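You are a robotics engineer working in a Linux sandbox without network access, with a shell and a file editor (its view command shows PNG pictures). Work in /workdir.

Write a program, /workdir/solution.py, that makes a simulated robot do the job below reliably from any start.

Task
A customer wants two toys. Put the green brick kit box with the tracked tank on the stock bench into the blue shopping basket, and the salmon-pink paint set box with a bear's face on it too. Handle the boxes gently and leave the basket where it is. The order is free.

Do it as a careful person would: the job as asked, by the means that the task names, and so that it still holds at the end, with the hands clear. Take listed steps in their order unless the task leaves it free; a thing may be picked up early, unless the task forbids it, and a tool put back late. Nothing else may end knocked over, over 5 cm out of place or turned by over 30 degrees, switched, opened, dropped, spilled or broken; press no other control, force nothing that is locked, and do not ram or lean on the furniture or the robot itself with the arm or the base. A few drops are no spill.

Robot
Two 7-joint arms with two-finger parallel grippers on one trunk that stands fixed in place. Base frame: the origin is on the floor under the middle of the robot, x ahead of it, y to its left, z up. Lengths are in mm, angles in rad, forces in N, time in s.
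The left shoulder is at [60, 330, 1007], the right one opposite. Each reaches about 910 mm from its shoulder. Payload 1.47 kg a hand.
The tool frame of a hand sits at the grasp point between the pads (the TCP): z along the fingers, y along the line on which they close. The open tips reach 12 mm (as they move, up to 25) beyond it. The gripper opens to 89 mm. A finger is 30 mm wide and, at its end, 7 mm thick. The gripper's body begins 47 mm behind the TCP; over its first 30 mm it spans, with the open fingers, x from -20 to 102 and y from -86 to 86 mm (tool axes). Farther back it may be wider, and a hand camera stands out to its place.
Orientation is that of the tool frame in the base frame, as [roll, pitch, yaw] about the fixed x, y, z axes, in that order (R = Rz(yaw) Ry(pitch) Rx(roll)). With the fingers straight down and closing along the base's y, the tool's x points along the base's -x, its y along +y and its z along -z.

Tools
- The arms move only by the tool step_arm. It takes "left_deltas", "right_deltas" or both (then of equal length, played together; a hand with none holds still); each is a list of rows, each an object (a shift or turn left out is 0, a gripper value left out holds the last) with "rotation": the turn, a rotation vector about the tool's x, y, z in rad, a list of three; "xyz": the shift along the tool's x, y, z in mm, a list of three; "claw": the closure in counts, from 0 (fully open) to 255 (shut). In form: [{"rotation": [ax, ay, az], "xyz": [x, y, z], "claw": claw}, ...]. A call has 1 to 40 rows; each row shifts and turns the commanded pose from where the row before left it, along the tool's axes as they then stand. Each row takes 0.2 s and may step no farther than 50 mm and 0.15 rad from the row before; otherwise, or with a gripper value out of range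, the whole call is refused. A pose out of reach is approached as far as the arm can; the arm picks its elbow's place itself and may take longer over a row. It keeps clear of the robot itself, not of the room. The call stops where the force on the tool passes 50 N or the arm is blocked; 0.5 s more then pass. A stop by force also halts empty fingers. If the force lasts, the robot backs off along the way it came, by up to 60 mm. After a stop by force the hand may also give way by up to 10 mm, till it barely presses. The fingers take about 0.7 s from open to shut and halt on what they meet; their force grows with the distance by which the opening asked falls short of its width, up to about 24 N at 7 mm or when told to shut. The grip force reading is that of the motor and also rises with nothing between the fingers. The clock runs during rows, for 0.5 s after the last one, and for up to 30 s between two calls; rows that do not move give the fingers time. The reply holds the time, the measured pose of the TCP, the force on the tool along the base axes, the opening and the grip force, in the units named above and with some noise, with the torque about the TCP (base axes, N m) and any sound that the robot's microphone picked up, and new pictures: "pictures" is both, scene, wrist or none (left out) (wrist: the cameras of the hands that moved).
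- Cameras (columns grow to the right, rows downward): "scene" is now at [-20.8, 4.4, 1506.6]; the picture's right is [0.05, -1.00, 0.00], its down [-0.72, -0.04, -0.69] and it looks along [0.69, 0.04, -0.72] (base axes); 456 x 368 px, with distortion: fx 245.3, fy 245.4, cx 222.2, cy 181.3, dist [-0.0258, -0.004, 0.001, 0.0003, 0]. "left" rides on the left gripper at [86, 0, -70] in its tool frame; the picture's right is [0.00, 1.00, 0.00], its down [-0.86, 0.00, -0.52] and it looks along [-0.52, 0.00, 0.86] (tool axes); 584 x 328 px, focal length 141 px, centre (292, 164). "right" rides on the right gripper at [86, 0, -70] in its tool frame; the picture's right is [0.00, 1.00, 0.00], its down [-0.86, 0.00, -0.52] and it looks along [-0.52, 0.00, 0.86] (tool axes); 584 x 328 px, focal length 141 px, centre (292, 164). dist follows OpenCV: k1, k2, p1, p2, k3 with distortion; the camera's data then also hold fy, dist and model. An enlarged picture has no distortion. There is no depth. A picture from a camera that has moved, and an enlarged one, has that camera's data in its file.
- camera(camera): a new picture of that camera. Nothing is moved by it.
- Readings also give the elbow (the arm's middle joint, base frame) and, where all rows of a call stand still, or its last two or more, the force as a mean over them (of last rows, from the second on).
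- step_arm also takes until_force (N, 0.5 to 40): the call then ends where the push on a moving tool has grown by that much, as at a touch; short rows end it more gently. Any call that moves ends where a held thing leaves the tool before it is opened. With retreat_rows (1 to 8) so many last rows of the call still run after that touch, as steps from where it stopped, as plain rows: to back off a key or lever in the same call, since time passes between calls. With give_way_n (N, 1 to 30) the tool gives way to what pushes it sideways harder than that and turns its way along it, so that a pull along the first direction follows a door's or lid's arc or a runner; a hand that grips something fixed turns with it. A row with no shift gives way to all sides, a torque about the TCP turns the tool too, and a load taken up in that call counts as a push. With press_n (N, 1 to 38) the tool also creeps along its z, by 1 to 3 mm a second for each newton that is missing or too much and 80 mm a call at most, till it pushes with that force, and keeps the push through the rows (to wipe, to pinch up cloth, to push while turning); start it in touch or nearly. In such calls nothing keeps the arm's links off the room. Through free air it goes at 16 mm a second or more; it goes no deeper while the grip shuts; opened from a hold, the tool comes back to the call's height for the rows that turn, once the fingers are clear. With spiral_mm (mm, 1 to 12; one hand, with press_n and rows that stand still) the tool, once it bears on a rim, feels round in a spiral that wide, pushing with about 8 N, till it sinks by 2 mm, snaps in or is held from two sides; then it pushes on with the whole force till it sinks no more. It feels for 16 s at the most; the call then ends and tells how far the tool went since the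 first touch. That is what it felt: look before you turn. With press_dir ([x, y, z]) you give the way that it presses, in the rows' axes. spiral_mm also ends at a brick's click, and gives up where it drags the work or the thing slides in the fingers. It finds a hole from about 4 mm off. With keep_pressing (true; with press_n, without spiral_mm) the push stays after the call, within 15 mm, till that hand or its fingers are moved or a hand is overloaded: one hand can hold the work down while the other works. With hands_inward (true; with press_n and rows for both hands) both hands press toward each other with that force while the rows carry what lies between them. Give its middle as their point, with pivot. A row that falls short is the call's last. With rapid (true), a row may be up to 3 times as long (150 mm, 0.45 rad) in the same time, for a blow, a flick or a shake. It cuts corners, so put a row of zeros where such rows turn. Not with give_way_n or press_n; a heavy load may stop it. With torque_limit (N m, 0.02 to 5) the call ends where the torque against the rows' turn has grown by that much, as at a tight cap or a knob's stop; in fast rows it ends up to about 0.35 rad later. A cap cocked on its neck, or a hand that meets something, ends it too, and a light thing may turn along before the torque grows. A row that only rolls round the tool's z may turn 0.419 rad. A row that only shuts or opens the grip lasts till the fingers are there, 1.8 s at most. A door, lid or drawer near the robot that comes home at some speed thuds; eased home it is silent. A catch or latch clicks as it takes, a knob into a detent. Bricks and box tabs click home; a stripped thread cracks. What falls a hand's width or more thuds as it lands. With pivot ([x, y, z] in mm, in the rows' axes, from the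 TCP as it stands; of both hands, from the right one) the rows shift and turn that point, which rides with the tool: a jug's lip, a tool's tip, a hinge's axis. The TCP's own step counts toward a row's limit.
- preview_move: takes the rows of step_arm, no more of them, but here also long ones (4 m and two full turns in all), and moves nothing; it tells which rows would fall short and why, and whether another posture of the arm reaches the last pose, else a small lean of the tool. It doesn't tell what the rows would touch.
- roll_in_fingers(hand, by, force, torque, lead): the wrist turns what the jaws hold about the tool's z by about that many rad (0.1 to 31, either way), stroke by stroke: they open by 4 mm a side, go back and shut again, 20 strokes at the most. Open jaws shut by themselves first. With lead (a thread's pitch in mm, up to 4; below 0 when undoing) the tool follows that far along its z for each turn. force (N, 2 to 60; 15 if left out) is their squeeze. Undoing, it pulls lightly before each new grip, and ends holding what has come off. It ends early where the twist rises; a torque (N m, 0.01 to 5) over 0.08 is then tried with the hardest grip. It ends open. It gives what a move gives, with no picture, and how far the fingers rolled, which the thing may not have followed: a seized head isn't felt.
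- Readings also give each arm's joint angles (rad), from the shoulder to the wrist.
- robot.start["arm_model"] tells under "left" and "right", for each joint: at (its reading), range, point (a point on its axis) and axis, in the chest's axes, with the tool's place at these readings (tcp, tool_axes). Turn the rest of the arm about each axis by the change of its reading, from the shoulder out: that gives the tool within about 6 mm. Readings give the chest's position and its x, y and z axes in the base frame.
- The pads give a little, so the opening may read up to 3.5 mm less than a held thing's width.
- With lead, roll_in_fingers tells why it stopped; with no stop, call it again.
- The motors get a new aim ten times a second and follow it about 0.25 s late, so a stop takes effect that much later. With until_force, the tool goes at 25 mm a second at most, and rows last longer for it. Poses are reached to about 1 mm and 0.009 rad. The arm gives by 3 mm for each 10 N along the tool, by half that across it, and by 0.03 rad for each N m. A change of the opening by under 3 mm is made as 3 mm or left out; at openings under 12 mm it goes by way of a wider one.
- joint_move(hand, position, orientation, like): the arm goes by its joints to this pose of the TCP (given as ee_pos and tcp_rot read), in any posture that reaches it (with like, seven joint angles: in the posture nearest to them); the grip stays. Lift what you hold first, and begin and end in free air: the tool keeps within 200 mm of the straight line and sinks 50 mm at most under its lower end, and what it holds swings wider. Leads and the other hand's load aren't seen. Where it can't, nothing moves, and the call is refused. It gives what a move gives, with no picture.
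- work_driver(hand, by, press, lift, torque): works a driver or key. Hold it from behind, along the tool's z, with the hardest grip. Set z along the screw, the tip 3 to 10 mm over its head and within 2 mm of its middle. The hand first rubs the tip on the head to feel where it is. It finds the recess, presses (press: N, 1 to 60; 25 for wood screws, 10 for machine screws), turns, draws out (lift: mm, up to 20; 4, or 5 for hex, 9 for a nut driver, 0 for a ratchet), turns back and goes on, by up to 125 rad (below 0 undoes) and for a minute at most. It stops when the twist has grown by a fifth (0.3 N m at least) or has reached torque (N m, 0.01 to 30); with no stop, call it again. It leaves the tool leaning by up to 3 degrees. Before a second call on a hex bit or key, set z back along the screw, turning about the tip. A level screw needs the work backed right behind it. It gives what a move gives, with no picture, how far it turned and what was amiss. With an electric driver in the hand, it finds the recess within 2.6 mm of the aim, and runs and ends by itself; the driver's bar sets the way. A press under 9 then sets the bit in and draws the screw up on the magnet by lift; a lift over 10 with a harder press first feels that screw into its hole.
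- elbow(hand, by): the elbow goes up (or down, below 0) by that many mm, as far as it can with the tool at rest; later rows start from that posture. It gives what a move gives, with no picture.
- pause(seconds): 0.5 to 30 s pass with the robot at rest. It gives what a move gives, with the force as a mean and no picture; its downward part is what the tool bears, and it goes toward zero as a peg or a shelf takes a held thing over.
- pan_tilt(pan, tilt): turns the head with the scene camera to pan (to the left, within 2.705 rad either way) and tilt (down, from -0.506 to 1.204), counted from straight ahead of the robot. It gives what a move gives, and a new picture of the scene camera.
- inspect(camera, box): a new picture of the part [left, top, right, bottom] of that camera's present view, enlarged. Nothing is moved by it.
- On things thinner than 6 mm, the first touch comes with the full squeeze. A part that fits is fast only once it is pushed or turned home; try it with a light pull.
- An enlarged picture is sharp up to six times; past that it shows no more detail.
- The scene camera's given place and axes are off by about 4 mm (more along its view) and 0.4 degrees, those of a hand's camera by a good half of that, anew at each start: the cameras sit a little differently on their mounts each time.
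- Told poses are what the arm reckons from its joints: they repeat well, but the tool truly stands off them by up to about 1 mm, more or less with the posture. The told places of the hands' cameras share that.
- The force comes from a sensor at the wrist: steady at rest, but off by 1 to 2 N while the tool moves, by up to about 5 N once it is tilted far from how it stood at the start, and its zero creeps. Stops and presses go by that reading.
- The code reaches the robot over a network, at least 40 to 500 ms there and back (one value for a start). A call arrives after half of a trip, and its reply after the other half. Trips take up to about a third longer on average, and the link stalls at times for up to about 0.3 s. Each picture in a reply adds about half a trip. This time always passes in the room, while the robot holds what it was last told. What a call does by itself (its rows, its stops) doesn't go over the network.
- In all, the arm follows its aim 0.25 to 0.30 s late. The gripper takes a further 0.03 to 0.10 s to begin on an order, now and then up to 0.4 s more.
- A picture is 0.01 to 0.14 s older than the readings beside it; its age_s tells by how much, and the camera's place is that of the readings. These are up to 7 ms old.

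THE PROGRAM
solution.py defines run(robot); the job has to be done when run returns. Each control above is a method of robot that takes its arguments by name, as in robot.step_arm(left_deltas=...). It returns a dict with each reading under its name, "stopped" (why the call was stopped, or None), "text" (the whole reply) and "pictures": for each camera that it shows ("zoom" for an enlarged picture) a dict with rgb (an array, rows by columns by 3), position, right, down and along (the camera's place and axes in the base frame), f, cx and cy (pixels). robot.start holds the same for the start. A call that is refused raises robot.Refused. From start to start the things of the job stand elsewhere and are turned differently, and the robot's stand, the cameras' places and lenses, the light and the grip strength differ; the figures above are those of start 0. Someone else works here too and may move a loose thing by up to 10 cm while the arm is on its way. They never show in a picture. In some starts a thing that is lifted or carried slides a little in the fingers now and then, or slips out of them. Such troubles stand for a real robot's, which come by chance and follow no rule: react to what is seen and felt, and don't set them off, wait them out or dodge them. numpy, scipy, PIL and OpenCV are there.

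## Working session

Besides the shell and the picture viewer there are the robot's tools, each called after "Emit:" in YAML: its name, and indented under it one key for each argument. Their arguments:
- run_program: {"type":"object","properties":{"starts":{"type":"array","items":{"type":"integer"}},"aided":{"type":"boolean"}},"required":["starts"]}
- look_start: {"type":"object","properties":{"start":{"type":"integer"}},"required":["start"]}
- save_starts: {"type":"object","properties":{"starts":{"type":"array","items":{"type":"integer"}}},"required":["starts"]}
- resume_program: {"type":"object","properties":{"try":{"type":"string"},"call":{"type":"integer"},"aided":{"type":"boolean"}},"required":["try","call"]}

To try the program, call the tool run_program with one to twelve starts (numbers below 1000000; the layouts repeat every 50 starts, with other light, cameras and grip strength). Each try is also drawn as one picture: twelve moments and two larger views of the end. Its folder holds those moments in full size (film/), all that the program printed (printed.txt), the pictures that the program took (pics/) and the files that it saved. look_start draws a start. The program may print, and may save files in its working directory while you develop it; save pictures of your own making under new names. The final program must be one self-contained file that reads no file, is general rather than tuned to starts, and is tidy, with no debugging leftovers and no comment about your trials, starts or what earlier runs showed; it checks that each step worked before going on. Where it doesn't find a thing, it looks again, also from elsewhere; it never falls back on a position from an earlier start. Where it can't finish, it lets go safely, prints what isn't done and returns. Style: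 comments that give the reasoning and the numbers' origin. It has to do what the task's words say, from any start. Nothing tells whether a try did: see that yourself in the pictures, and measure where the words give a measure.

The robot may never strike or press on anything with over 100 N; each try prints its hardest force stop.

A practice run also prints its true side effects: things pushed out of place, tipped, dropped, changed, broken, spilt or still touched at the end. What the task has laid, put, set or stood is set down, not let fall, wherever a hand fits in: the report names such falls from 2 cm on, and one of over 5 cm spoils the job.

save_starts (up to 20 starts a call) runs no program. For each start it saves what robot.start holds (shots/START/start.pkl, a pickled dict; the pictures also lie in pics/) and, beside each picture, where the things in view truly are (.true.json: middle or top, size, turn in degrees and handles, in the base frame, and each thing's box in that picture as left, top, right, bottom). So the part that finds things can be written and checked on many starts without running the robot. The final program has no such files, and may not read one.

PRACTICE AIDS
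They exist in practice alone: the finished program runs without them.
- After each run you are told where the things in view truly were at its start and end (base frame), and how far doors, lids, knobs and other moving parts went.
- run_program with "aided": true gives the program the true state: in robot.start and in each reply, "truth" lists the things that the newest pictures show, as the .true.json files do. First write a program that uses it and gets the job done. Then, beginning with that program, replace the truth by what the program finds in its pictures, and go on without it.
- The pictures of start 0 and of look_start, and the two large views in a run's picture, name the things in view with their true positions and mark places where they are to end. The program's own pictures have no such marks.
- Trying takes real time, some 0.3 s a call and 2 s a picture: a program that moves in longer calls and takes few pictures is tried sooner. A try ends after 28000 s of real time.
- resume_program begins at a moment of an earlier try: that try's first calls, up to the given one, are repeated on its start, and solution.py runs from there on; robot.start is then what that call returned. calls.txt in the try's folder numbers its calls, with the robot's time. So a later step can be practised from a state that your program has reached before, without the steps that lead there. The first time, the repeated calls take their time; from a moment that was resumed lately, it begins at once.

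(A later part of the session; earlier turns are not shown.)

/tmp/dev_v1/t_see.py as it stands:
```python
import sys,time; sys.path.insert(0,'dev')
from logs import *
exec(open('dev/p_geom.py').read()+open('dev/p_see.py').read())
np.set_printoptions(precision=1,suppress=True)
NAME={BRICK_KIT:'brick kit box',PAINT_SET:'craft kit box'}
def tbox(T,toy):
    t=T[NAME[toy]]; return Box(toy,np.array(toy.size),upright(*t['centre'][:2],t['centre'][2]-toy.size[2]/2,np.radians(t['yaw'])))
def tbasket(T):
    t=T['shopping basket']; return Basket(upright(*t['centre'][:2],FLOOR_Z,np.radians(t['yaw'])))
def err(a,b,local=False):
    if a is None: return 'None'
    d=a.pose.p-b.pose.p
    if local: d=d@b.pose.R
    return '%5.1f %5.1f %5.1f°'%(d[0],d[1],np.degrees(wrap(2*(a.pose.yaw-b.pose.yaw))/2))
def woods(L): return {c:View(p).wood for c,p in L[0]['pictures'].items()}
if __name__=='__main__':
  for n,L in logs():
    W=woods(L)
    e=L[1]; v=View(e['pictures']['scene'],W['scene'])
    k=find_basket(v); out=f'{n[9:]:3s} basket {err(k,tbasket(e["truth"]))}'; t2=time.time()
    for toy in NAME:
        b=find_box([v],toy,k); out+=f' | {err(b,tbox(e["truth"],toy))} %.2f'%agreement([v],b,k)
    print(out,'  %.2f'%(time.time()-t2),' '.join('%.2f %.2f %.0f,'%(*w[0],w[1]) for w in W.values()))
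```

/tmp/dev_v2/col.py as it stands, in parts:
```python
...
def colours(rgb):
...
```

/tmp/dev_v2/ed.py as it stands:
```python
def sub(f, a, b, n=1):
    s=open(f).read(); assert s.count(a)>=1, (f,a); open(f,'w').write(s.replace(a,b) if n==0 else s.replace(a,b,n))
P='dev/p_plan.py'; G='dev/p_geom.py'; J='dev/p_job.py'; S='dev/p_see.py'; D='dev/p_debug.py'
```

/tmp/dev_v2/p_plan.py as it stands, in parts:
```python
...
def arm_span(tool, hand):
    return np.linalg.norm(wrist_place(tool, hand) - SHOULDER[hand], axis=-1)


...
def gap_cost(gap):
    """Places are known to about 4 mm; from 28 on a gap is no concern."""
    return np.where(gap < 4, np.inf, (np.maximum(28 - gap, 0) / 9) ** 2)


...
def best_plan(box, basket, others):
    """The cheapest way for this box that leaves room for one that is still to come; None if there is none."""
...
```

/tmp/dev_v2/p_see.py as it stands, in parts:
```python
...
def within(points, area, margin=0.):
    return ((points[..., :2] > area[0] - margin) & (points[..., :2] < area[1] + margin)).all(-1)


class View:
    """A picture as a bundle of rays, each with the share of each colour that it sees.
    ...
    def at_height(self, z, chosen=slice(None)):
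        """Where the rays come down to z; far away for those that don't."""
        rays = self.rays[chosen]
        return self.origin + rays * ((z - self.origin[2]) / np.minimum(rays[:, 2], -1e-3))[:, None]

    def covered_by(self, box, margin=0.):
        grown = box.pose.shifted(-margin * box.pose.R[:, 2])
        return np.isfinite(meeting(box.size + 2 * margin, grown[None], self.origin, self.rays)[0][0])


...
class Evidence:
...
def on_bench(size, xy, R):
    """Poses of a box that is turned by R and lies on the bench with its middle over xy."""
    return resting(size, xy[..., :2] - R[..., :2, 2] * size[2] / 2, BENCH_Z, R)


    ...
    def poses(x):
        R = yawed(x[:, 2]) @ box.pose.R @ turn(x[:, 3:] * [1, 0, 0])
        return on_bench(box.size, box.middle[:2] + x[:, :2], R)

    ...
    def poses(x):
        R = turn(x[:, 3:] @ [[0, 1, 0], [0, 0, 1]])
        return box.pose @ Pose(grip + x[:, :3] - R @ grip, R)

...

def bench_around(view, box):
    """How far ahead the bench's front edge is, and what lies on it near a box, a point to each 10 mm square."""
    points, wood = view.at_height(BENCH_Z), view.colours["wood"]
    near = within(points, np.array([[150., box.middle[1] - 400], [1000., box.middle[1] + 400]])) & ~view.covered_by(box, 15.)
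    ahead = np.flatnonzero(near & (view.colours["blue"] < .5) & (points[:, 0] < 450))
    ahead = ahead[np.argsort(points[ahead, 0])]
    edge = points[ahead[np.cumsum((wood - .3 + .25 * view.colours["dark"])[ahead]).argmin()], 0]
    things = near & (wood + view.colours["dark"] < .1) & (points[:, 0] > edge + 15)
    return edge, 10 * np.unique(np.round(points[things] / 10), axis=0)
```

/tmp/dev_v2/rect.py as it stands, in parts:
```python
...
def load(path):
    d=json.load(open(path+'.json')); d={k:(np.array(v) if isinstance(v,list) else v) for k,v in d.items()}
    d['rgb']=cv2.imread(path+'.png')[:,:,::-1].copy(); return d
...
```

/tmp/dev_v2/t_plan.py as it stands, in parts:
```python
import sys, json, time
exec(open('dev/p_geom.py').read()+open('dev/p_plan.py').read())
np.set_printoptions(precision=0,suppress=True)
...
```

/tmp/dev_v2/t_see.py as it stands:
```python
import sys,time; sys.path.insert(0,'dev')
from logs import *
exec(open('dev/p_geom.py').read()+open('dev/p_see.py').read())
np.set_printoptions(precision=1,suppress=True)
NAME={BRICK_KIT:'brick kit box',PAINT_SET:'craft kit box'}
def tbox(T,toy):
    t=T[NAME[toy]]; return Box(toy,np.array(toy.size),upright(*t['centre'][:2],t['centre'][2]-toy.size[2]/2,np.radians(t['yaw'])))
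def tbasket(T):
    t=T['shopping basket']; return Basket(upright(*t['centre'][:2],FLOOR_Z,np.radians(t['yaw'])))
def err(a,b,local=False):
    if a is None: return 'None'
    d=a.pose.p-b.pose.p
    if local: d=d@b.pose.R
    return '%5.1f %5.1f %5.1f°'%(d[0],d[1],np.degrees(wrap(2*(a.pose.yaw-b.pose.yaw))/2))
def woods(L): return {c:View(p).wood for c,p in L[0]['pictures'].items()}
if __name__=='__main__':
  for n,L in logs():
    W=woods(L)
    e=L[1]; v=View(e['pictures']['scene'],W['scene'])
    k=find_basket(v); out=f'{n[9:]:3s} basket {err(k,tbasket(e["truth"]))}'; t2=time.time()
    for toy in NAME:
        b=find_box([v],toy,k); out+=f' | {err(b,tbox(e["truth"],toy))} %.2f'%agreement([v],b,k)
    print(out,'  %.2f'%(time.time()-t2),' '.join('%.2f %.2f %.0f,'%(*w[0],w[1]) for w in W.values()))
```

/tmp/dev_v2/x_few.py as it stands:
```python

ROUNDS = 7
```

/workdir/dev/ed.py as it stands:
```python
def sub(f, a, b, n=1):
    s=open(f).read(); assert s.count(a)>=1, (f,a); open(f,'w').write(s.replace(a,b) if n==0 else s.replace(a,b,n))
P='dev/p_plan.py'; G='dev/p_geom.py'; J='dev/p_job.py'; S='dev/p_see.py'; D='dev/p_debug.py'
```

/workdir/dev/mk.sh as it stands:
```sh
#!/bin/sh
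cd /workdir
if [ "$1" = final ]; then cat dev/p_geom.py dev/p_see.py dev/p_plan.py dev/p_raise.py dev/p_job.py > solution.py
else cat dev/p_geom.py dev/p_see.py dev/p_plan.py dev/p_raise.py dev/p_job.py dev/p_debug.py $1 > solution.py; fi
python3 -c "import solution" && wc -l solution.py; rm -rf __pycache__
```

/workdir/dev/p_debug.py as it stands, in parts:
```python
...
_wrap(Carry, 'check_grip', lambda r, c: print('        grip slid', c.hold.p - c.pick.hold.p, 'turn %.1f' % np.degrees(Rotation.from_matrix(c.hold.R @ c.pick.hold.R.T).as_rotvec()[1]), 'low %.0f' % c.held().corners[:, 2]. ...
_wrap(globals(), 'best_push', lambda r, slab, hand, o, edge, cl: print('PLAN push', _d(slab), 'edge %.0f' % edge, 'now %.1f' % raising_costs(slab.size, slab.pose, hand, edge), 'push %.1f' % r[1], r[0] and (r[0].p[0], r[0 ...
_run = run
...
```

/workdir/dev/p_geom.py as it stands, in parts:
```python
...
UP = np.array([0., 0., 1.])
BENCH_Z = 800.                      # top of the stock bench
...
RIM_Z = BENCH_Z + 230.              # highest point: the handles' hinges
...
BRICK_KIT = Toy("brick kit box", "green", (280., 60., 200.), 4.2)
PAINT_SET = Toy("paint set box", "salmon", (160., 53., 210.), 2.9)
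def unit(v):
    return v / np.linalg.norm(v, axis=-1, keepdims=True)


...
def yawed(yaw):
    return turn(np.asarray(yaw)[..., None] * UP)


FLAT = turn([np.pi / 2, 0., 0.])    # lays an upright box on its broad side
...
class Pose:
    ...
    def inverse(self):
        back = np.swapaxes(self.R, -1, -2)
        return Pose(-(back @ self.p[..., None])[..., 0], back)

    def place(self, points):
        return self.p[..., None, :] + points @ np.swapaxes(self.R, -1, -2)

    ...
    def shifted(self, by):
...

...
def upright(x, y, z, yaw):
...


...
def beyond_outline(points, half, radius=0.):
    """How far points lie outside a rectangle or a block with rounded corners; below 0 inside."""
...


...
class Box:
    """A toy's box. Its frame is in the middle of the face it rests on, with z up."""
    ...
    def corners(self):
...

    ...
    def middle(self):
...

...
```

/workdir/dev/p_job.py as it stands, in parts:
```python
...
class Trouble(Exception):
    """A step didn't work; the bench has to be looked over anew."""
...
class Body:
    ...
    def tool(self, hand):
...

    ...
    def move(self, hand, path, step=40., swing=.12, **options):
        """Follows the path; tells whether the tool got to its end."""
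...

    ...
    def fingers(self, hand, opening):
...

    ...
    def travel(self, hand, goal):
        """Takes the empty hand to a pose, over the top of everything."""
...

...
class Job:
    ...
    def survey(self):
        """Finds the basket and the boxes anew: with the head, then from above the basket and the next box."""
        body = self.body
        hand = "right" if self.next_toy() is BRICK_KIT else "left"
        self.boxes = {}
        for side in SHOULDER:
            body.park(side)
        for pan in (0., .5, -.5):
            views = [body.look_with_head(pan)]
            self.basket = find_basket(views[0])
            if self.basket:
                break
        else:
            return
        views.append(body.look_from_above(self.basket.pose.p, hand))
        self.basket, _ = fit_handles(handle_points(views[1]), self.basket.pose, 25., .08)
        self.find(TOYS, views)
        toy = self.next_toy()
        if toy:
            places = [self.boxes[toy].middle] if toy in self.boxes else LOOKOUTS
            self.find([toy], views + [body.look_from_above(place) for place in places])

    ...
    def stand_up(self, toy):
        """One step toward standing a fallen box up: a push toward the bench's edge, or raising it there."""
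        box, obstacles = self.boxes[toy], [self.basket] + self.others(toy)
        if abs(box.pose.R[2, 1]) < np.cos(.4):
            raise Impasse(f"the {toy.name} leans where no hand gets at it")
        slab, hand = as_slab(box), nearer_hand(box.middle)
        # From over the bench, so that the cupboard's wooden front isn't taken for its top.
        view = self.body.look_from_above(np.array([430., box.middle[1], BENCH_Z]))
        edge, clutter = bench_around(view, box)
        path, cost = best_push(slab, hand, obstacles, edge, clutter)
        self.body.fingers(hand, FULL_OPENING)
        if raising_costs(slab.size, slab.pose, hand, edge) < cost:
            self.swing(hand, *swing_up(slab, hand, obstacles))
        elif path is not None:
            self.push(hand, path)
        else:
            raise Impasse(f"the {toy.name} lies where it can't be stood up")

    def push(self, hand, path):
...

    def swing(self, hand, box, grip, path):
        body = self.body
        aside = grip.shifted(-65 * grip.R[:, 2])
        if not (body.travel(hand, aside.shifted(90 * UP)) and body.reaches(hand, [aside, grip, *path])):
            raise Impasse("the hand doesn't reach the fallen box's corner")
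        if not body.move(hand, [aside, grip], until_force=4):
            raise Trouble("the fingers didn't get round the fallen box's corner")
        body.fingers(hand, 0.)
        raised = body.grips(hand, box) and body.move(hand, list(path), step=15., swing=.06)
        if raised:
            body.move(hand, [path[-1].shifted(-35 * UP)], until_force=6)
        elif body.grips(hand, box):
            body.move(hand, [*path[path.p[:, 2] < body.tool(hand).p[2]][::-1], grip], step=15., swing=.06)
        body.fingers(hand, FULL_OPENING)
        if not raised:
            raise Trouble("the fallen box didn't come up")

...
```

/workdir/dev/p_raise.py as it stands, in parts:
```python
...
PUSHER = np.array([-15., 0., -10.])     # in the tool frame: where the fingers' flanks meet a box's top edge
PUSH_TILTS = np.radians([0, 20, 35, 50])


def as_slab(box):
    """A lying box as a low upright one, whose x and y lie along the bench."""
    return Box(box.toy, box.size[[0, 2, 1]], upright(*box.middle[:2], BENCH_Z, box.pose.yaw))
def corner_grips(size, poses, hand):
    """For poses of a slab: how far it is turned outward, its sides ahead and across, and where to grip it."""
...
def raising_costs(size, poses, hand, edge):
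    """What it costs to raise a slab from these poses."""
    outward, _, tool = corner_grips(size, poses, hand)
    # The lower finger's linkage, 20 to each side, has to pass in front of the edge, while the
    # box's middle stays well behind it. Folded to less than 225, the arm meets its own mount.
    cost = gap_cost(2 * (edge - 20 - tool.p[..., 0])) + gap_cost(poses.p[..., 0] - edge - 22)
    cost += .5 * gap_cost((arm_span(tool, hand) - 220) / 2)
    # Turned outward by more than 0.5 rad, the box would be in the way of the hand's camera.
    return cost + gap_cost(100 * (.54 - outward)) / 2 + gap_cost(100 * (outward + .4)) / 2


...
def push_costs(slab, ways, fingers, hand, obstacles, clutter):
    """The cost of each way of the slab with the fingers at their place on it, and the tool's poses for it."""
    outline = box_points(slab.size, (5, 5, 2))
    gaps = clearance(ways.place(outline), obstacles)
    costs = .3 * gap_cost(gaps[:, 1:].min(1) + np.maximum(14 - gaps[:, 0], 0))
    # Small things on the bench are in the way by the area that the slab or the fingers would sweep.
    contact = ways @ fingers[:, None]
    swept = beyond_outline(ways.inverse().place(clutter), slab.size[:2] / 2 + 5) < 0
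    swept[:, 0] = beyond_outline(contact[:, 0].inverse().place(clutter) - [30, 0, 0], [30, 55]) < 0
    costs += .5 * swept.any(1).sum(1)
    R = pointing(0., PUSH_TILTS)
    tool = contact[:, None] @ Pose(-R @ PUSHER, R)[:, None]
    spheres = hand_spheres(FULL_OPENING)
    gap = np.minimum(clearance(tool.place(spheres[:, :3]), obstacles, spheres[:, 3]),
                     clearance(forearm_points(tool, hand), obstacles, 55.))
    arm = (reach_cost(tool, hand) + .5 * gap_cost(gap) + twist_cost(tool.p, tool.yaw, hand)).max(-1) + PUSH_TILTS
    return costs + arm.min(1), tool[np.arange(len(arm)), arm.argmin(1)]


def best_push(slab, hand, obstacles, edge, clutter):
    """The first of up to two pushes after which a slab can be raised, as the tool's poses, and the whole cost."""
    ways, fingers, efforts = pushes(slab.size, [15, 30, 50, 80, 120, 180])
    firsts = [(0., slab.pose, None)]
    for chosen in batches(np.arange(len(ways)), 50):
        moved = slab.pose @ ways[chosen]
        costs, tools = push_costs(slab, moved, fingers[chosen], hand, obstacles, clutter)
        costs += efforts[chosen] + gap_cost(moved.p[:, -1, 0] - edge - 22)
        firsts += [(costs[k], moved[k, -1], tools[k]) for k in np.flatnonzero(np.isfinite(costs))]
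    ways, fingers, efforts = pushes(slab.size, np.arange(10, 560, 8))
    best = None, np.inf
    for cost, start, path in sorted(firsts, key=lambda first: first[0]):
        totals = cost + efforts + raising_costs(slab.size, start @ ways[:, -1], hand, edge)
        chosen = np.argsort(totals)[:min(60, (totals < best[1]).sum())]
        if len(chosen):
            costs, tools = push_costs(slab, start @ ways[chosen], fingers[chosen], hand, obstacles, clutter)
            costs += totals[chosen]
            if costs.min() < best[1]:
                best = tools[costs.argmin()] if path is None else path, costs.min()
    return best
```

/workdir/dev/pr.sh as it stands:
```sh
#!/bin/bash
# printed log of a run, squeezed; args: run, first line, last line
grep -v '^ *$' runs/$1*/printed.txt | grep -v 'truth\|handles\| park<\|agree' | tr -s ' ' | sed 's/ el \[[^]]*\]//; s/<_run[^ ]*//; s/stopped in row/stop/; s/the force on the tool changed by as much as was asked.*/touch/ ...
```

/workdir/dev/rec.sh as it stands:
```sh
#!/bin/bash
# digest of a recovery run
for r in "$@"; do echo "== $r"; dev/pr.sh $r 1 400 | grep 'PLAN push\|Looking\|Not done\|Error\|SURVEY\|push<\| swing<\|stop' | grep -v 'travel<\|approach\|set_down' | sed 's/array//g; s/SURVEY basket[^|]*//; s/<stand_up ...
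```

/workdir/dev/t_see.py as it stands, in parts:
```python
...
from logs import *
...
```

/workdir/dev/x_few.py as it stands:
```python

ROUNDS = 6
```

```bash
cd /workdir; dev/rec.sh 023 024 025
```

```text
== 023
| green [ 633.9 -465.9 830 ] yaw -7.8 tilt 90 h200 | salmon [464.7 338.4 905 ] yaw -15.5 tilt 0 h210
PLAN push [ 633.9 -465.9 830 ] yaw -7.8 tilt 0 h60 edge 304 now inf push 44.5 (([ 534.1, -568.3, 850 ]), ([ 524.9, -540.1, 850 ]), ([ -97.8, -105.1, 0
 10 132.4 r push [532, -588, 858] F [-0.1, 0.4, 0.3] w 88.9 0.1 q7 1.4 stop 2 (right hand): touch
Looking again: the fingers didn't get down behind the fallen box
| green [ 620.1 -435.8 856.6] yaw -10.0 tilt 106 h200 | salmon [465.9 339.1 905 ] yaw -16.7 tilt 0 h210
PLAN push [ 620.1 -435.8 830 ] yaw -10.0 tilt 0 h60 edge 306 now inf push 18.9 (([ 767.4, -507.5, 855.7]), ([ 537.6, -390.3, 855.7]), ([-10 , -11.3, 2
 24 177.1 r push [787, -511, 860] F [-0.4, -0.5, 0.1] w 88.9 0.0 q7 0.1 stop 2 (right hand): touch
Looking again: the fingers didn't get down behind the fallen box
| green [ 635.1 -470 830 ] yaw -10.3 tilt 90 h200 | salmon [465.9 339 905 ] yaw -15.8 tilt 0 h210
PLAN push [ 635.1 -470 830 ] yaw -10.3 tilt 0 h60 edge 304 now inf push 47.2 (([ 530.9, -567.9, 850 ]), ([ 522.9, -539.4, 850 ]), ([-100.3, -107.6, 0 
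 38 226.2 r push [528, -587, 849] F [0.2, -0.1, 0.2] w 88.9 0.1
 39 228.8 r push [522, -540, 851] F [-0.3, -1.6, 0.2] w 88.9 0.1
| green [ 632.8 -450.7 830 ] yaw -4.8 tilt 90 h200 | salmon [464.4 339.2 905 ] yaw -15.1 tilt 0 h210
PLAN push [ 632.8 -450.7 830 ] yaw -4.8 tilt 0 h60 edge 305 now inf push 45.4 (([ 787.3, -493.8, 855.7]), ([ 511.1, -430.4, 855.7]), ([ -4.8, -12.1, 2
 53 277.4 r push [806, -495, 852] F [-0.2, 0.2, 0.2] w 88.9 0.0
 54 290.2 r push [510, -432, 857] F [1.6, -0.2, 1.0] w 88.9 0.0
| green [ 354.1 -350.6 830 ] yaw -28.5 tilt 90 h200 | salmon [465 338.7 905 ] yaw -15.0 tilt 0 h210
PLAN push [ 354.1 -350.6 830 ] yaw -28.5 tilt 0 h60 edge 306 now 3.5 push 21.1 (([ 373.8, -492.2, 850 ]), ([ 390.2, -481 , 850 ]), ([-118.5, -113.7, 0
 69 337.8 r swing [209, -364, 830] F [0.6, -0.3, 0.9] w 88.9 0.2
Looking again: the fallen box didn't come up
| green [ 394.4 -319.8 830 ] yaw -30.8 tilt 90 h200 | salmon [464.6 338.2 905 ] yaw -15.0 tilt 0 h210
PLAN push [ 394.4 -319.8 830 ] yaw -30.8 tilt 0 h60 edge 308 now inf push 18.6 (([ 550.6, -360.4, 850 ]), ([ 533.1, -318.2, 850 ]), ([-30.8, -23 , 0 ]
 85 387.1 r push [568, -371, 850] F [-0.5, 0.0, 0.4] w 88.9 0.1
 86 390.5 r push [534, -318, 850] F [0.5, -1.3, 0.3] w 88.9 0.0
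| green [ 367 -308.8 830 ] yaw -30.4 tilt 90 h200 | salmon [464.4 338.6 905 ] yaw -14.4 tilt 0 h210
108 446.6 l cross<advance [431, 131, 1251] F [0.0, -0.3, -0.1] w 0.0 15.8 q7 0.4 stop 8 (left hand): the held thing left the tool; the commanded pose 
Looking again: the paint set box slipped out
| green [ 369.3 -307.5 830 ] yaw -29.1 tilt 90 h200 | salmon [378.9 350.5 826.5] yaw 17.9 tilt 90 h210
PLAN push [378.9 350.5 826.5] yaw 17.9 tilt 0 h53 edge 406 now inf push 11.1 (([318.3, 457 , 843 ]), ([397.8, 352.4, 843 ]), ([107.9, 102.8, 0 ]))
119 484.6 l push [312, 476, 843] F [0.1, -0.1, 0.2] w 88.5 0.2
120 491.3 l push [399, 352, 843] F [-0.2, 0.5, 0.1] w 88.9 0.0
| green [ 369.4 -308.1 830 ] yaw -28.8 tilt 90 h200 | salmon [439.8 239.9 826.5] yaw 12.5 tilt 90 h210
PLAN push [439.8 239.9 826.5] yaw 12.5 tilt 0 h53 edge 304 now inf push 9.2 (([536.2, 244.2, 843 ]), ([453.3, 256.6, 843 ]), ([12.5, 18.4, 0 ]))
134 532.0 l push [556, 249, 843] F [0.5, -0.3, 0.1] w 88.5 0.1
135 537.6 l push [454, 257, 843] F [1.1, 0.3, 0.1] w 88.5 0.0
| green [ 369 -308.6 830 ] yaw -29.9 tilt 90 h200 | salmon [360.3 237.1 826.5] yaw 18.7 tilt 90 h210
PLAN push [360.3 237.1 826.5] yaw 18.7 tilt 0 h53 edge 436 now inf push inf None
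Looking again: the paint set box lies where it can't be stood up
| green [ 366.3 -310.7 830 ] yaw -32.2 tilt 90 h200 | salmon [359.4 236.9 826.5] yaw 19.1 tilt 90 h210
Not done: the brick kit box is not in the basket.
Not done: the paint set box is not in the basket.
== 024
| green [ 578.4 -484.3 865.6] yaw 46.5 tilt 75 h280 | salmon [780.4 195.9 905 ] yaw 12.2 tilt 0 h210
PLAN push [ 578.4 -484.3 830 ] yaw 46.5 tilt 0 h60 edge 347 now inf push 8.5 (([ 723.7, -560 , 855.7]), ([ 613.1, -378.5, 855.7]), ([-43.5, -12.1, 20 
 10 140.2 r push [738, -574, 866] F [0.0, 0.0, -0.4] w 88.9 0.1 q7 0.8 stop 2 (right hand): touch
Looking again: the fingers didn't get down behind the fallen box
| green [ 577 -482.5 864.2] yaw 46.7 tilt 75 h280 | salmon [781.4 195.3 905 ] yaw 11.9 tilt 0 h210
PLAN push [ 577 -482.5 830 ] yaw 46.7 tilt 0 h60 edge 347 now inf push 8.7 (([ 722.6, -557.7, 855.7]), ([ 603.4, -369.5, 855.7]), ([-43.3, -10.4, 20 ]
 24 188.0 r push [738, -572, 866] F [0.2, 0.3, -0.2] w 88.9 0.0 q7 0.8 stop 2 (right hand): touch
Looking again: the fingers didn't get down behind the fallen box
| green [ 574.3 -477.7 864.9] yaw 46.4 tilt 75 h280 | salmon [780.8 196.8 905 ] yaw 12.0 tilt 0 h210
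PLAN push [ 574.3 -477.7 830 ] yaw 46.4 tilt 0 h60 edge 347 now inf push 8.7 (([ 719.3, -553.8, 855.7]), ([ 601.3, -364.8, 855.7]), ([-43.6, -10.7, 20
 38 236.6 r push [733, -568, 867] F [0.4, 0.3, -0.5] w 88.9 0.0 q7 0.8 stop 2 (right hand): touch
Looking again: the fingers didn't get down behind the fallen box
| green [ 575.4 -477.2 864.6] yaw 46.0 tilt 75 h280 | salmon [781.7 198.9 905 ] yaw 10.8 tilt 0 h210
PLAN push [ 575.4 -477.2 830 ] yaw 46.0 tilt 0 h60 edge 348 now inf push 8.5 (([ 720.1, -554.1, 855.7]), ([ 611 , -371.7, 855.7]), ([-44 , -12.6, 20 ]
 52 283.4 r push [735, -568, 862] F [0.7, -0.5, 0.6] w 88.9 0.4 q7 0.8 stop 2 (right hand): touch
Looking again: the fingers didn't get down behind the fallen box
| green [ 574.3 -476.9 866.3] yaw 46.7 tilt 74 h280 | salmon [781.2 197.1 905 ] yaw 12.6 tilt 0 h210
PLAN push [ 574.3 -476.9 830 ] yaw 46.7 tilt 0 h60 edge 347 now inf push 8.5 (([ 719.8, -552.1, 855.7]), ([ 608.6, -370.9, 855.7]), ([-43.3, -11.9, 20
 66 330.7 r push [734, -566, 862] F [0.0, 0.2, 0.2] w 88.9 0.3 q7 0.8 stop 2 (right hand): touch
Looking again: the fingers didn't get down behind the fallen box
| green [ 572.2 -474.8 863.6] yaw 46.2 tilt 76 h280 | salmon [780.7 196.4 905 ] yaw 11.9 tilt 0 h210
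PLAN push [ 572.2 -474.8 830 ] yaw 46.2 tilt 0 h60 edge 346 now inf push 8.4 (([ 717 , -551.5, 855.7]), ([ 571.1, -382.3, 855.7]), ([-43.8, -18.3, 20 
 80 380.1 r push [733, -565, 864] F [0.4, 0.4, -0.7] w 88.9 0.0 q7 0.8 stop 2 (right hand): touch
Looking again: the fingers didn't get down behind the fallen box
| green [ 577.3 -479.8 864.6] yaw 48.4 tilt 75 h280 | salmon [786 198.1 905 ] yaw 12.0 tilt 0 h210
| green [ 576.6 -479.6 861.9] yaw 47.6 tilt 76 h280 | salmon [600.3 -4.3 905 ] yaw 6.7 tilt 0 h210
Not done: the brick kit box is not in the basket.
== 025
| green [604.8 -70.5 900 ] yaw 4.0 tilt 0 h200 | salmon [345.5 397.7 826.5] yaw 75.9 tilt 90 h210
PLAN push [345.5 397.7 826.5] yaw 75.9 tilt 0 h53 edge 353 now inf push 45.9 (([336.2, 498 , 843 ]), ([317.3, 301.7, 843 ]), ([ 75.9, 110.2, 0 ]))
 11 170.4 l push [341, 518, 843] F [0.0, -0.3, 0.4] w 88.9 0.0
 12 180.1 l push [317, 301, 844] F [-0.1, 0.4, 0.5] w 88.9 0.1
| green [602.5 -67.3 900 ] yaw 4.8 tilt 0 h200 | salmon [376.4 223.7 826.5] yaw -70.9 tilt 90 h210
PLAN push [376.4 223.7 826.5] yaw -70.9 tilt 0 h53 edge 304 now inf push 27.2 (([495.3, 247.3, 843 ]), ([467.6, 232.7, 843 ]), ([19.1, 16.5, 0 ]))
 26 230.3 l push [514, 254, 842] F [0.2, -0.3, 0.5] w 88.9 0.1
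 27 233.2 l push [468, 233, 844] F [0.9, -0.3, 0.1] w 88.9 0.1
| green [601.7 -68.4 900 ] yaw 4.5 tilt 0 h200 | salmon [343.2 215.7 826.5] yaw 106.0 tilt 90 h210
PLAN push [343.2 215.7 826.5] yaw 106.0 tilt 0 h53 edge 303 now inf push 19.9 (([338 , 112.7, 848.7]), ([333 , 195.6, 848.7]), ([-74 , -80.3, 20 ]))
Looking again: the fingers didn't get down behind the fallen box
| green [608.9 -70.1 900 ] yaw 2.3 tilt 0 h200 | salmon [344.7 215.6 826.5] yaw -73.7 tilt 90 h210
PLAN push [344.7 215.6 826.5] yaw -73.7 tilt 0 h53 edge 303 now inf push 18.7 (([323.3, 110.4, 843 ]), ([307.5, 175.4, 843 ]), ([-73.7, -86.9, 0 ]))
 54 320.1 l push [329, 91, 844] F [0.0, 0.0, 0.1] w 88.9 0.0
 55 324.5 l push [307, 176, 843] F [-0.2, -1.0, 0.1] w 88.9 0.1
| green [612.7 -72.5 900 ] yaw 1.7 tilt 0 h200 | salmon [343.7 275.9 826.5] yaw -86.5 tilt 90 h210
PLAN push [343.7 275.9 826.5] yaw -86.5 tilt 0 h53 edge 304 now 1.5 push 8.0 (([332.8, 180 , 843 ]), ([335.2, 238.2, 843 ]), ([-86.5, -88.9, 0 ]))
 70 374.2 l swing [253, 331, 827] F [-0.1, -0.5, -0.3] w 88.9 0.0
 72 383.9 l swing [328, 269, 956] F [0.2, 0.4, -1.7] w 52.4 24.7
 73 385.4 l swing [328, 270, 951] F [-0.7, 0.2, -1.1] w 52.4 24.8 q7 0.2 stop 1 (left hand): touch
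| green [615.1 -71.6 900 ] yaw 1.5 tilt 0 h200 | salmon [414.5 275.6 880 ] yaw 3.5 tilt 0 h160
Looking again: the paint set box can't be brought into the basket from where it is
| green [616 -72 900.] yaw 1.5 tilt 0 h200 | salmon [414.1 275.7 880 ] yaw 3.6 tilt 0 h160
Not done: the paint set box is not in the basket.
```

View /workdir/runs/023_start101/film.png

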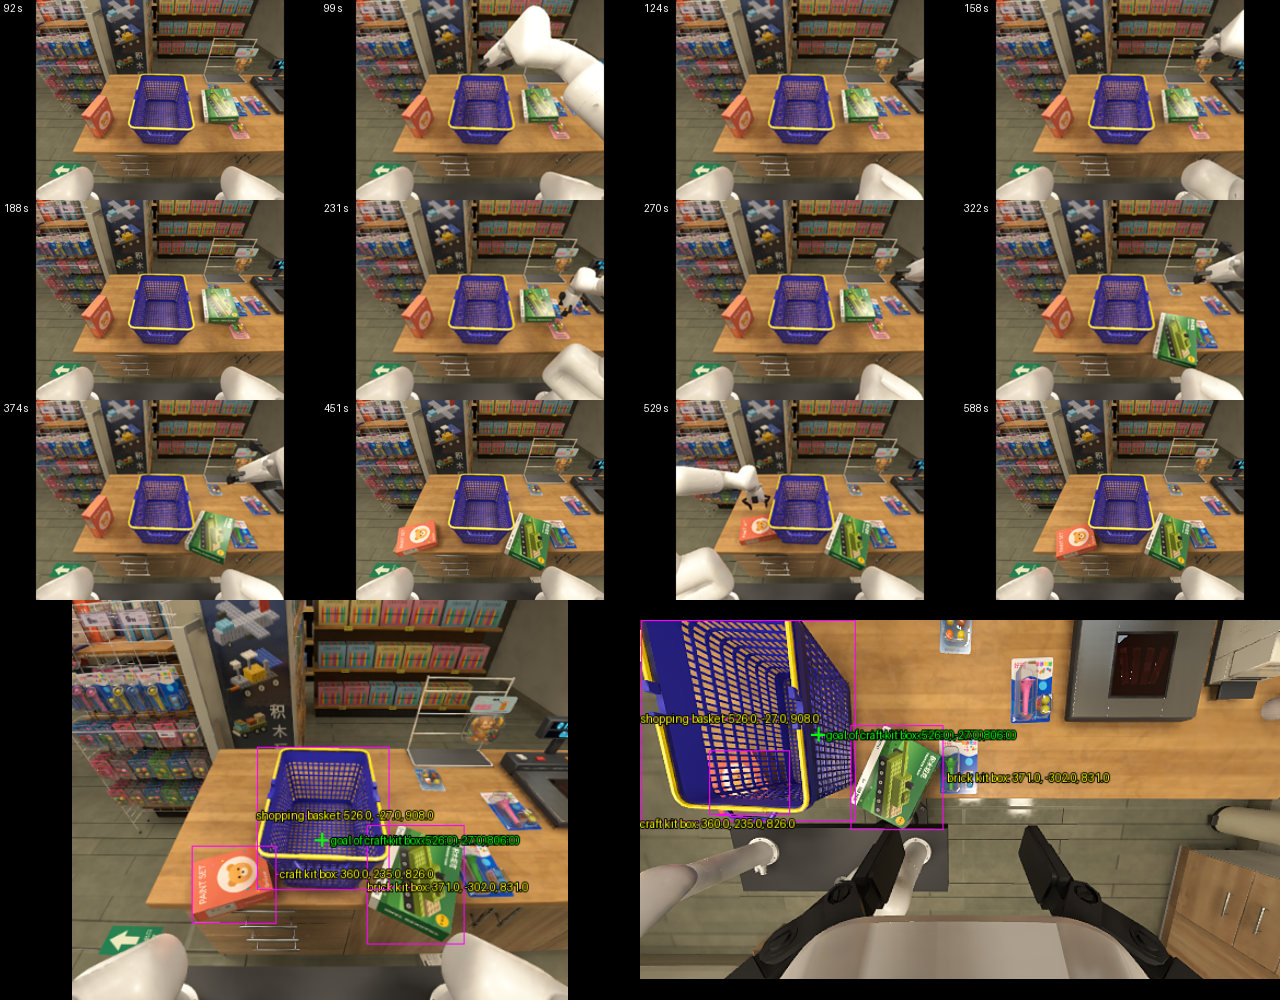

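```bash
cd /workdir; grep -h 'passed its limit\|blocked' runs/025*/printed.txt | tr -s ' ' | cut -c1-330; echo; grep -H 'left the tool' runs/0{07,08,09,1*,2*}_*/printed.txt | sed 's/printed.txt//; s/runs.//' | tr -s ' ' | awk '{print $1,$4,$5,$6,$7,$8}' | sed 's/<[^ ]*//' | awk '{k=$1; sub(/.*_/,"",k); print k,$2,$3,$6}' | sort | uniq | awk '{a[$1]=a[$1]" "$2"-"$3"-"$4} END{for(k in a) print k,a[k]}' | sort -V
```

```text
 40 275.6 l travel<push<stand_up<advan [355, 93, 1020] F [-1.7, 1.1, -1.8] w 88.9 0.1 el [-81, 336, 1269] q7 -1.1 stopped in row 18 (left hand): the force on the tool passed its limit at 56 N (the readings are from after the stop); the commanded pose is now the measured one

start9/:  [635.5,-47.7,-[0.5, [779.4,--259.0,-[0.3,
start11/:  [410.9,-289.9,-[-0.3, [411.1,-286.9,-[-0.1, [537.6,-48.7,-[-0.5, [594.5,--255.5,-[0.1, [604.6,--379.4,-[-0.2, [608.9,--293.2,-[-0.2,
start50/:  l-lift-1086]
start52/:  r-lift-1144]
start54/:  r-lift-1126]
start57/:  l-cross-1261]
start59/:102  lift-[615,-F
start59/:  l-lift-1082] r-lift-1080] r-lift-1084]
start61/:115  cross-[529,-F
start61/:  l-lift-1080] l-lift-1145] l-lift-1203]
start100/:  r-lift-1090]
start101/:108  cross-[431,-F
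start102/:  r-lift-1062]
start106/:  r-lift-1104]
start114/:  l-lift-1067]
start115/:  l-cross-1268]
start116/:  r-lift-1090] r-lift-1246] r-lift-1247]
```

```bash
cd /workdir; cat > dev/t_edge.py <<'E'
import sys,glob; sys.path.insert(0,'dev')
from t_see import *
for f in sorted(glob.glob('runs/0[12]*/log2.pkl')):
    L=pickle.load(open(f,'rb')); out=[]
    for e in L:
        if 'stand_up' in e['tag'] and 'look_from_above' in e['tag']:
            if not out: W=woods(L)
            cam=next(iter(e['pictures'])); toy=BRICK_KIT if cam=='right' else PAINT_SET; t=e['truth'][NAME[toy]]; size=np.array(toy.size)
            box=Box(toy,size,on_bench(size,np.array(t['centre']),yawed(np.radians(t['yaw']))@FLAT))
            edge,cl=bench_around(View(e['pictures'][cam],W[cam]),box); out.append('%s%.0f/%d'%(cam[0],edge,len(cl)))
    if out: print(f[5:17],*out)
E
python3 - <<'E'
import sys,re; sys.path.insert(0,'dev')
from ed import *
s=open(S).read(); a=s.index('def bench_around')
s=s[:a]+'''def bench_around(view, box):
    """How far ahead the bench's front edge is, and what lies on it near a box, a point to each 10 mm square."""
    points, wood = view.at_height(BENCH_Z), view.colours["wood"]
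    near = within(points, box.middle[1] * np.array([0, 1]) + [[100., -400.], [1000., 400.]])
    near &= ~view.covered_by(box, 15.)
    # The edge has wood in the 30 mm behind it and none in the 30 mm before it.
    counts, places = np.histogram(points[near, 0], np.arange(100., 520.), weights=wood[near])
    edge = places[30 + np.correlate(counts, np.repeat([-2., 1.], 30)).argmax()]
    things = near & (wood + view.colours["dark"] < .1) & (points[:, 0] > edge + 15)
    return edge, 10 * np.unique(np.round(points[things] / 10), axis=0)
'''
open(S,'w').write(s)
E
export OMP_NUM_THREADS=1; python3 dev/t_edge.py
```

```text
Traceback (most recent call last):
  File "/workdir/dev/t_edge.py", line 10, in <module>
    edge,cl=bench_around(View(e['pictures'][cam],W[cam]),box); out.append('%s%.0f/%d'%(cam[0],edge,len(cl)))
                                                 ~^^^^^
KeyError: 'left'
```

```bash
cd /workdir; sed -i 's/W\[cam\]/W.get(cam)/' dev/t_edge.py; export OMP_NUM_THREADS=1; python3 dev/t_edge.py
```

```text
015_start115 l349/2176
016_start112 r247/2460 r249/2430 r251/2450 r250/2431 r250/2417 r250/2430 r250/2426
017_start101 r301/1729 r302/1463 r302/1461 r302/1459 r301/1465 r302/1464 r302/1472
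020_start105 r245/2539 r248/2571 r248/2505 r252/2290 r252/2042 r251/2193
021_start105 r245/2556 r248/2570
022_start112 r248/2427 r249/2649 r256/2795
023_start101 r303/1699 r301/1706 r301/1687 r304/1745 r302/2084 r304/2212 l297/2592 l299/2698 l304/2645
024_start113 r346/1187 r346/1193 r346/1252 r347/1256 r346/1253 r347/1261
025_start117 l294/2121 l300/2443 l295/2462 l300/2334 l297/2214
026_start115 l351/2197 l351/2243
```

```bash
cd /workdir; cat dev/t_plan.py; cat > dev/t_end.py <<'E'
import sys,json,glob; sys.path.insert(0,'dev')
from t_see import *
exec(open('dev/p_plan.py').read())
for n in range(20):
    T={t['name']:t for t in json.load(open(glob.glob(f'shots/{n}/pics/*scene.true.json')[0]))}
    k=tbasket(T); b=tbox(T,BRICK_KIT); p=tbox(T,PAINT_SET)
    plan=best_plan(b,k,[p]); inb=replace(b,pose=plan.pose)
    c=lambda q: '  -  ' if q is None else '%5.1f'%q.cost
    pe=Box(PAINT_SET,p.size[::-1],upright(430.,330.,BENCH_Z,.1)); pu=replace(pe,size=p.size)
    be=Box(BRICK_KIT,b.size[::-1],upright(430.,-330.,BENCH_Z,-.1)); bu=replace(be,size=b.size)
    print(n,'paint up',c(best_plan(pu,k,[inb])),'end',c(best_plan(pe,k,[inb])),'| brick up',c(best_plan(bu,k,[p])),'end',c(best_plan(be,k,[p])),flush=True)
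E
export OMP_NUM_THREADS=1; time python3 dev/t_end.py
```

```text
import sys, json, time
exec(open('dev/p_geom.py').read()+open('dev/p_plan.py').read())
np.set_printoptions(precision=0,suppress=True)
def layout(i):
    t={x['name']:x for x in json.load(open(f'shots/{i}/pics/000_scene.true.json'))['things']}
    mk=lambda toy,n: Box(toy,np.array(toy.size),upright(*t[n]['centre'][:2],BENCH_Z,np.radians(t[n]['yaw'])))
    b=t['shopping basket']
    return mk(BRICK_KIT,'brick kit box'),mk(PAINT_SET,'craft kit box'),Basket(upright(*b['centre'][:2],FLOOR_Z,np.radians(b['yaw'])))
def desc(p,k,box):
    if p is None: return 'NONE'
    l=k.pose.inverse()@p.pose
    return f"{p.pick.hand[0]} c{p.pick.cost:4.1f}/{p.cost:4.1f} tilt {np.degrees(np.arccos(-p.pick.hold.R[2,2])):2.0f} off {-p.pick.hold.p[0]:2.0f} ask {wrap(2*(p.pick.pose.yaw-box.pose.yaw))/2:4.1f} {(SHAPES[[p.pick.shape,p.shape]]*[57.3,57.3,1]).ravel()} {l.p[:2]} {np.degrees(l.yaw):4.0f}"
if __name__=='__main__':
  for i in map(int,sys.argv[1:]) if sys.argv[1:] else range(20):
    a,b,k=layout(i); t0=time.time()
    pa=best_plan(a,k,[b]); t1=time.time()
    pb=best_plan(b,k,[replace(a,pose=pa.pose)]) if pa else None
    print(f'{i:2d} {t1-t0:.0f}s {time.time()-t1:.0f}s',desc(pa,k,a),' | ',desc(pb,k,b),flush=True)Traceback (most recent call last):
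  File "/workdir/dev/t_end.py", line 5, in <module>
    T={t['name']:t for t in json.load(open(glob.glob(f'shots/{n}/pics/*scene.true.json')[0]))}
       ~^^^^^^^^
TypeError: string indices must be integers, not 'str'

real	0m0.432s
user	0m0.382s
sys	0m0.048s
```

```bash
cd /workdir; sed -i "s/true.json')\[0\]))}/true.json')[0]))['things']}/" dev/t_end.py; export OMP_NUM_THREADS=1; time python3 dev/t_end.py
```

```text
0 paint up   6.1 end   -   | brick up   6.2 end   4.5
1 paint up   2.5 end   -   | brick up   1.1 end   3.0
2 paint up   3.7 end   -   | brick up   2.8 end   2.8
3 paint up   7.2 end   -   | brick up  11.5 end   5.2
4 paint up   4.9 end   -   | brick up   6.3 end   3.8
5 paint up   2.8 end   -   | brick up   1.6 end   2.6
6 paint up   4.4 end   -   | brick up   3.4 end   3.8
7 paint up  22.3 end   -   | brick up  32.0 end  12.3
8 paint up   3.7 end   -   | brick up   2.8 end   2.8
9 paint up   3.6 end   -   | brick up   3.2 end   3.6
10 paint up   3.4 end   -   | brick up   2.9 end   3.2
11 paint up   3.0 end   -   | brick up   2.2 end   2.8
12 paint up   3.0 end   -   | brick up   1.6 end   2.0
13 paint up   3.8 end   -   | brick up   2.9 end   3.1
14 paint up   8.9 end  20.8 | brick up  16.7 end   7.6
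15 paint up   4.4 end   -   | brick up   3.0 end   3.4
16 paint up 546.2 end   -   | brick up   1.5 end   2.6
17 paint up   3.1 end   -   | brick up   2.3 end   2.7
18 paint up   3.0 end   -   | brick up   2.9 end   2.8
19 paint up   4.3 end   -   | brick up   2.8 end   3.1
real	6m57.488s
user	6m21.135s
sys	0m36.168s
```

```bash
cd /workdir; python3 - <<'E'
import sys,re; sys.path.insert(0,'dev')
from ed import *
R='dev/p_raise.py'
sub(R,'''    outward, _, tool = corner_grips(size, poses, hand)
    # The lower finger's linkage, 20 to each side, has to pass in front of the edge, while the
    # box's middle stays well behind it. Folded to less than 225, the arm meets its own mount.
    cost = gap_cost(2 * (edge - 20 - tool.p[..., 0])) + gap_cost(poses.p[..., 0] - edge - 22)
    cost += .5 * gap_cost((arm_span(tool, hand) - 220) / 2)
''','''    outward, sides, tool = corner_grips(size, poses, hand)
    # The lower finger's linkage, 22 to each side, has to pass in front of the edge, while the
    # box's middle stays well behind it. Folded to less than 228, the arm meets its own mount.
    cost = gap_cost(2 * (edge - 22 - tool.p[..., 0])) + gap_cost(poses.p[..., 0] - edge - 22)
    cost += .5 * gap_cost((arm_span(tool, hand) - 220) / 2)
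    # A box that stands lower than 190 would take the hand down between the wall and the other box.
    cost += 20 * (sides[..., 1] < 190)
''')
sub(R,'''    contact = ways @ fingers[:, None]
    swept = beyond_outline(ways.inverse().place(clutter), slab.size[:2] / 2 + 5) < 0
    swept[:, 0] = beyond_outline(contact[:, 0].inverse().place(clutter) - [30, 0, 0], [30, 55]) < 0
    costs += .5 * swept.any(1).sum(1)
''','''    contact = (ways @ fingers[:, None])[:, [0, 0, 0, 1, 2, 3, 4, 5, 5, 5]] @ upright(*PUSH_DETOUR, np.zeros(10))
    swept = beyond_outline(ways[:, 1:].inverse().place(clutter), slab.size[:2] / 2 + 5) < 0
    under_fingers = beyond_outline(contact[:, 2].inverse().place(clutter) - [10, 0, 0], [25, 55]) < 0
    costs += .5 * swept.any(1).sum(1) + .15 * under_fingers.sum(1)
''')
sub(R,'''PUSH_TILTS = np.radians([0, 20, 35, 50])
''','''PUSH_TILTS = np.radians([0, 20, 35, 50])
# The fingers come down 20 behind the box, push it through its stations, and go straight up.
PUSH_DETOUR = np.array([[20, 20, 20] + [0] * 7, [0] * 10, [200, 100] + [0] * 6 + [100, 200]])
PUSH_LIMIT = 45.                        # dearer plans would shove other goods about
''')
sub(R,"best = None, np.inf","best = None, PUSH_LIMIT")
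sub(J,'''        body = self.body
        behind = path[0].shifted(20 * unit(path.R[0, :, 0] * [1, 1, 0]))
        if not (body.travel(hand, behind.shifted(60 * UP)) and body.move(hand, [behind], until_force=4)):
            raise Trouble("the fingers didn't get down behind the fallen box")
        if not body.move(hand, list(path), until_force=10):      # a box slides at 2 N
            raise Trouble("the fallen box doesn't slide")
''','''        body = self.body
        if not (body.travel(hand, path[0]) and body.move(hand, [path[2]], until_force=4)):
            raise Trouble("the fingers didn't get down behind the fallen box")
        slid = body.move(hand, list(path[3:-2]), until_force=8)      # a box slides at 2 N
        body.move(hand, [body.tool(hand).shifted(path.p[-1] - path.p[-3])], until_force=8)
        if not slid:
            raise Trouble("the fallen box doesn't slide")
''')
sub(J,'''        if not (body.travel(hand, aside.shifted(90 * UP)) and body.reaches''','''        above = aside.shifted((RIM_Z - BENCH_Z) * UP)
        if not (body.travel(hand, above) and body.reaches''')
sub(J,'''            self.push(hand, path)
''','''            # An edge that lies on something is met that much higher, and sinks as it comes off.
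            rise = max(box.corners[:, 2].max() - BENCH_Z - slab.size[2] - 15, 0)
            self.push(hand, path.shifted(rise * np.linspace(1, 0, len(path))[:, None] * UP))
''')
sub(D,"(r[0].p[0], r[0].p[-1],","(r[0].p[2], r[0].p[-3],")
E
dev/mk.sh dev/x_few.py
```

```text
1307 solution.py
```

Emit:
resume_program:
  try: "013_start117"
  call: 56
  aided: true

```text
start 117: the program ran to its end; ended at 297 s after 39 calls; force stops 0; side effects: none; picture: runs/027_start117/film.png
truly, at the start (base frame, mm): brick kit box middle [741.0, -322.0, 900.0], turned -39.0 degrees; shopping basket middle [605.0, -24.0, 908.0], turned 177.0 degrees; craft kit box middle [545.0, 345.0, 905.0], turned -31.0 degrees; right basket handle middle [439.0, -15.0, 1021.0], turned to -0.0 degrees (shut 0.0, open 97.0); sticky hand toy middle [455.0, -520.0, 814.0], turned -90.0 degrees
truly, at the end (base frame, mm): brick kit box middle [607.0, -66.0, 903.0], turned 4.0 degrees; shopping basket middle [605.0, -24.0, 908.0], turned 177.0 degrees; craft kit box middle [338.0, 367.0, 826.0], turned 62.0 degrees
truly, parts that move: right basket handle turns from 0 (shut) to 97 (open) degrees: -0 at the start, -0 to -0 on the way, -0 at the end; left basket handle turns from 0 (shut) to 97 (open) degrees: -0 at the start, -0 to -0 on the way, -0 at the end; top bench drawer unit drawer slides from 0 (shut) to 475 (open) mm: 0 at the start, 0 to 0 on the way, 0 at the end; second bench drawer unit drawer slides from 0 (shut) to 475 (open) mm: 0 at the start, 0 to 0 on the way, 0 at the end
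```

Emit:
resume_program:
  try: "012_start113"
  call: 31
  aided: true

```text
start 113: the program ran to its end; ended at 538 s after 130 calls; force stops 0; side effects: hand pink was pushed out of place; kit tank was dropped, not set down; picture: runs/028_start113/film.png
truly, at the start (base frame, mm): brick kit box middle [723.0, -333.0, 900.0], turned 20.0 degrees; shopping basket middle [665.0, -54.0, 908.0], turned -8.0 degrees; craft kit box middle [784.0, 198.0, 905.0], turned 12.0 degrees; left basket handle middle [501.0, -30.0, 1021.0], turned to -0.0 degrees (shut 0.0, open 97.0); sticky hand toy middle [505.0, -520.0, 814.0], turned -90.0 degrees
truly, at the end (base frame, mm): brick kit box middle [451.0, -324.0, 844.0], turned -39.0 degrees; shopping basket middle [665.0, -54.0, 908.0], turned -8.0 degrees; craft kit box middle [613.0, 21.0, 908.0], turned -8.0 degrees
truly, parts that move: left basket handle turns from 0 (shut) to 97 (open) degrees: -0 at the start, -0 to -0 on the way, -0 at the end; right basket handle turns from 0 (shut) to 97 (open) degrees: -0 at the start, -0 to -0 on the way, -0 at the end; scanner power switch turns from 8 (shut) to -8 (open) degrees: -8 at the start, -8 to -8 on the way, -8 at the end; left bench cupboard door turns from 0 (shut) to 108 (open) degrees: 0 at the start, 0 to 0 on the way, 0 at the end; top bench drawer unit drawer slides from 0 (shut) to 475 (open) mm: 0 at the start, 0 to 0 on the way, 0 at the end
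```

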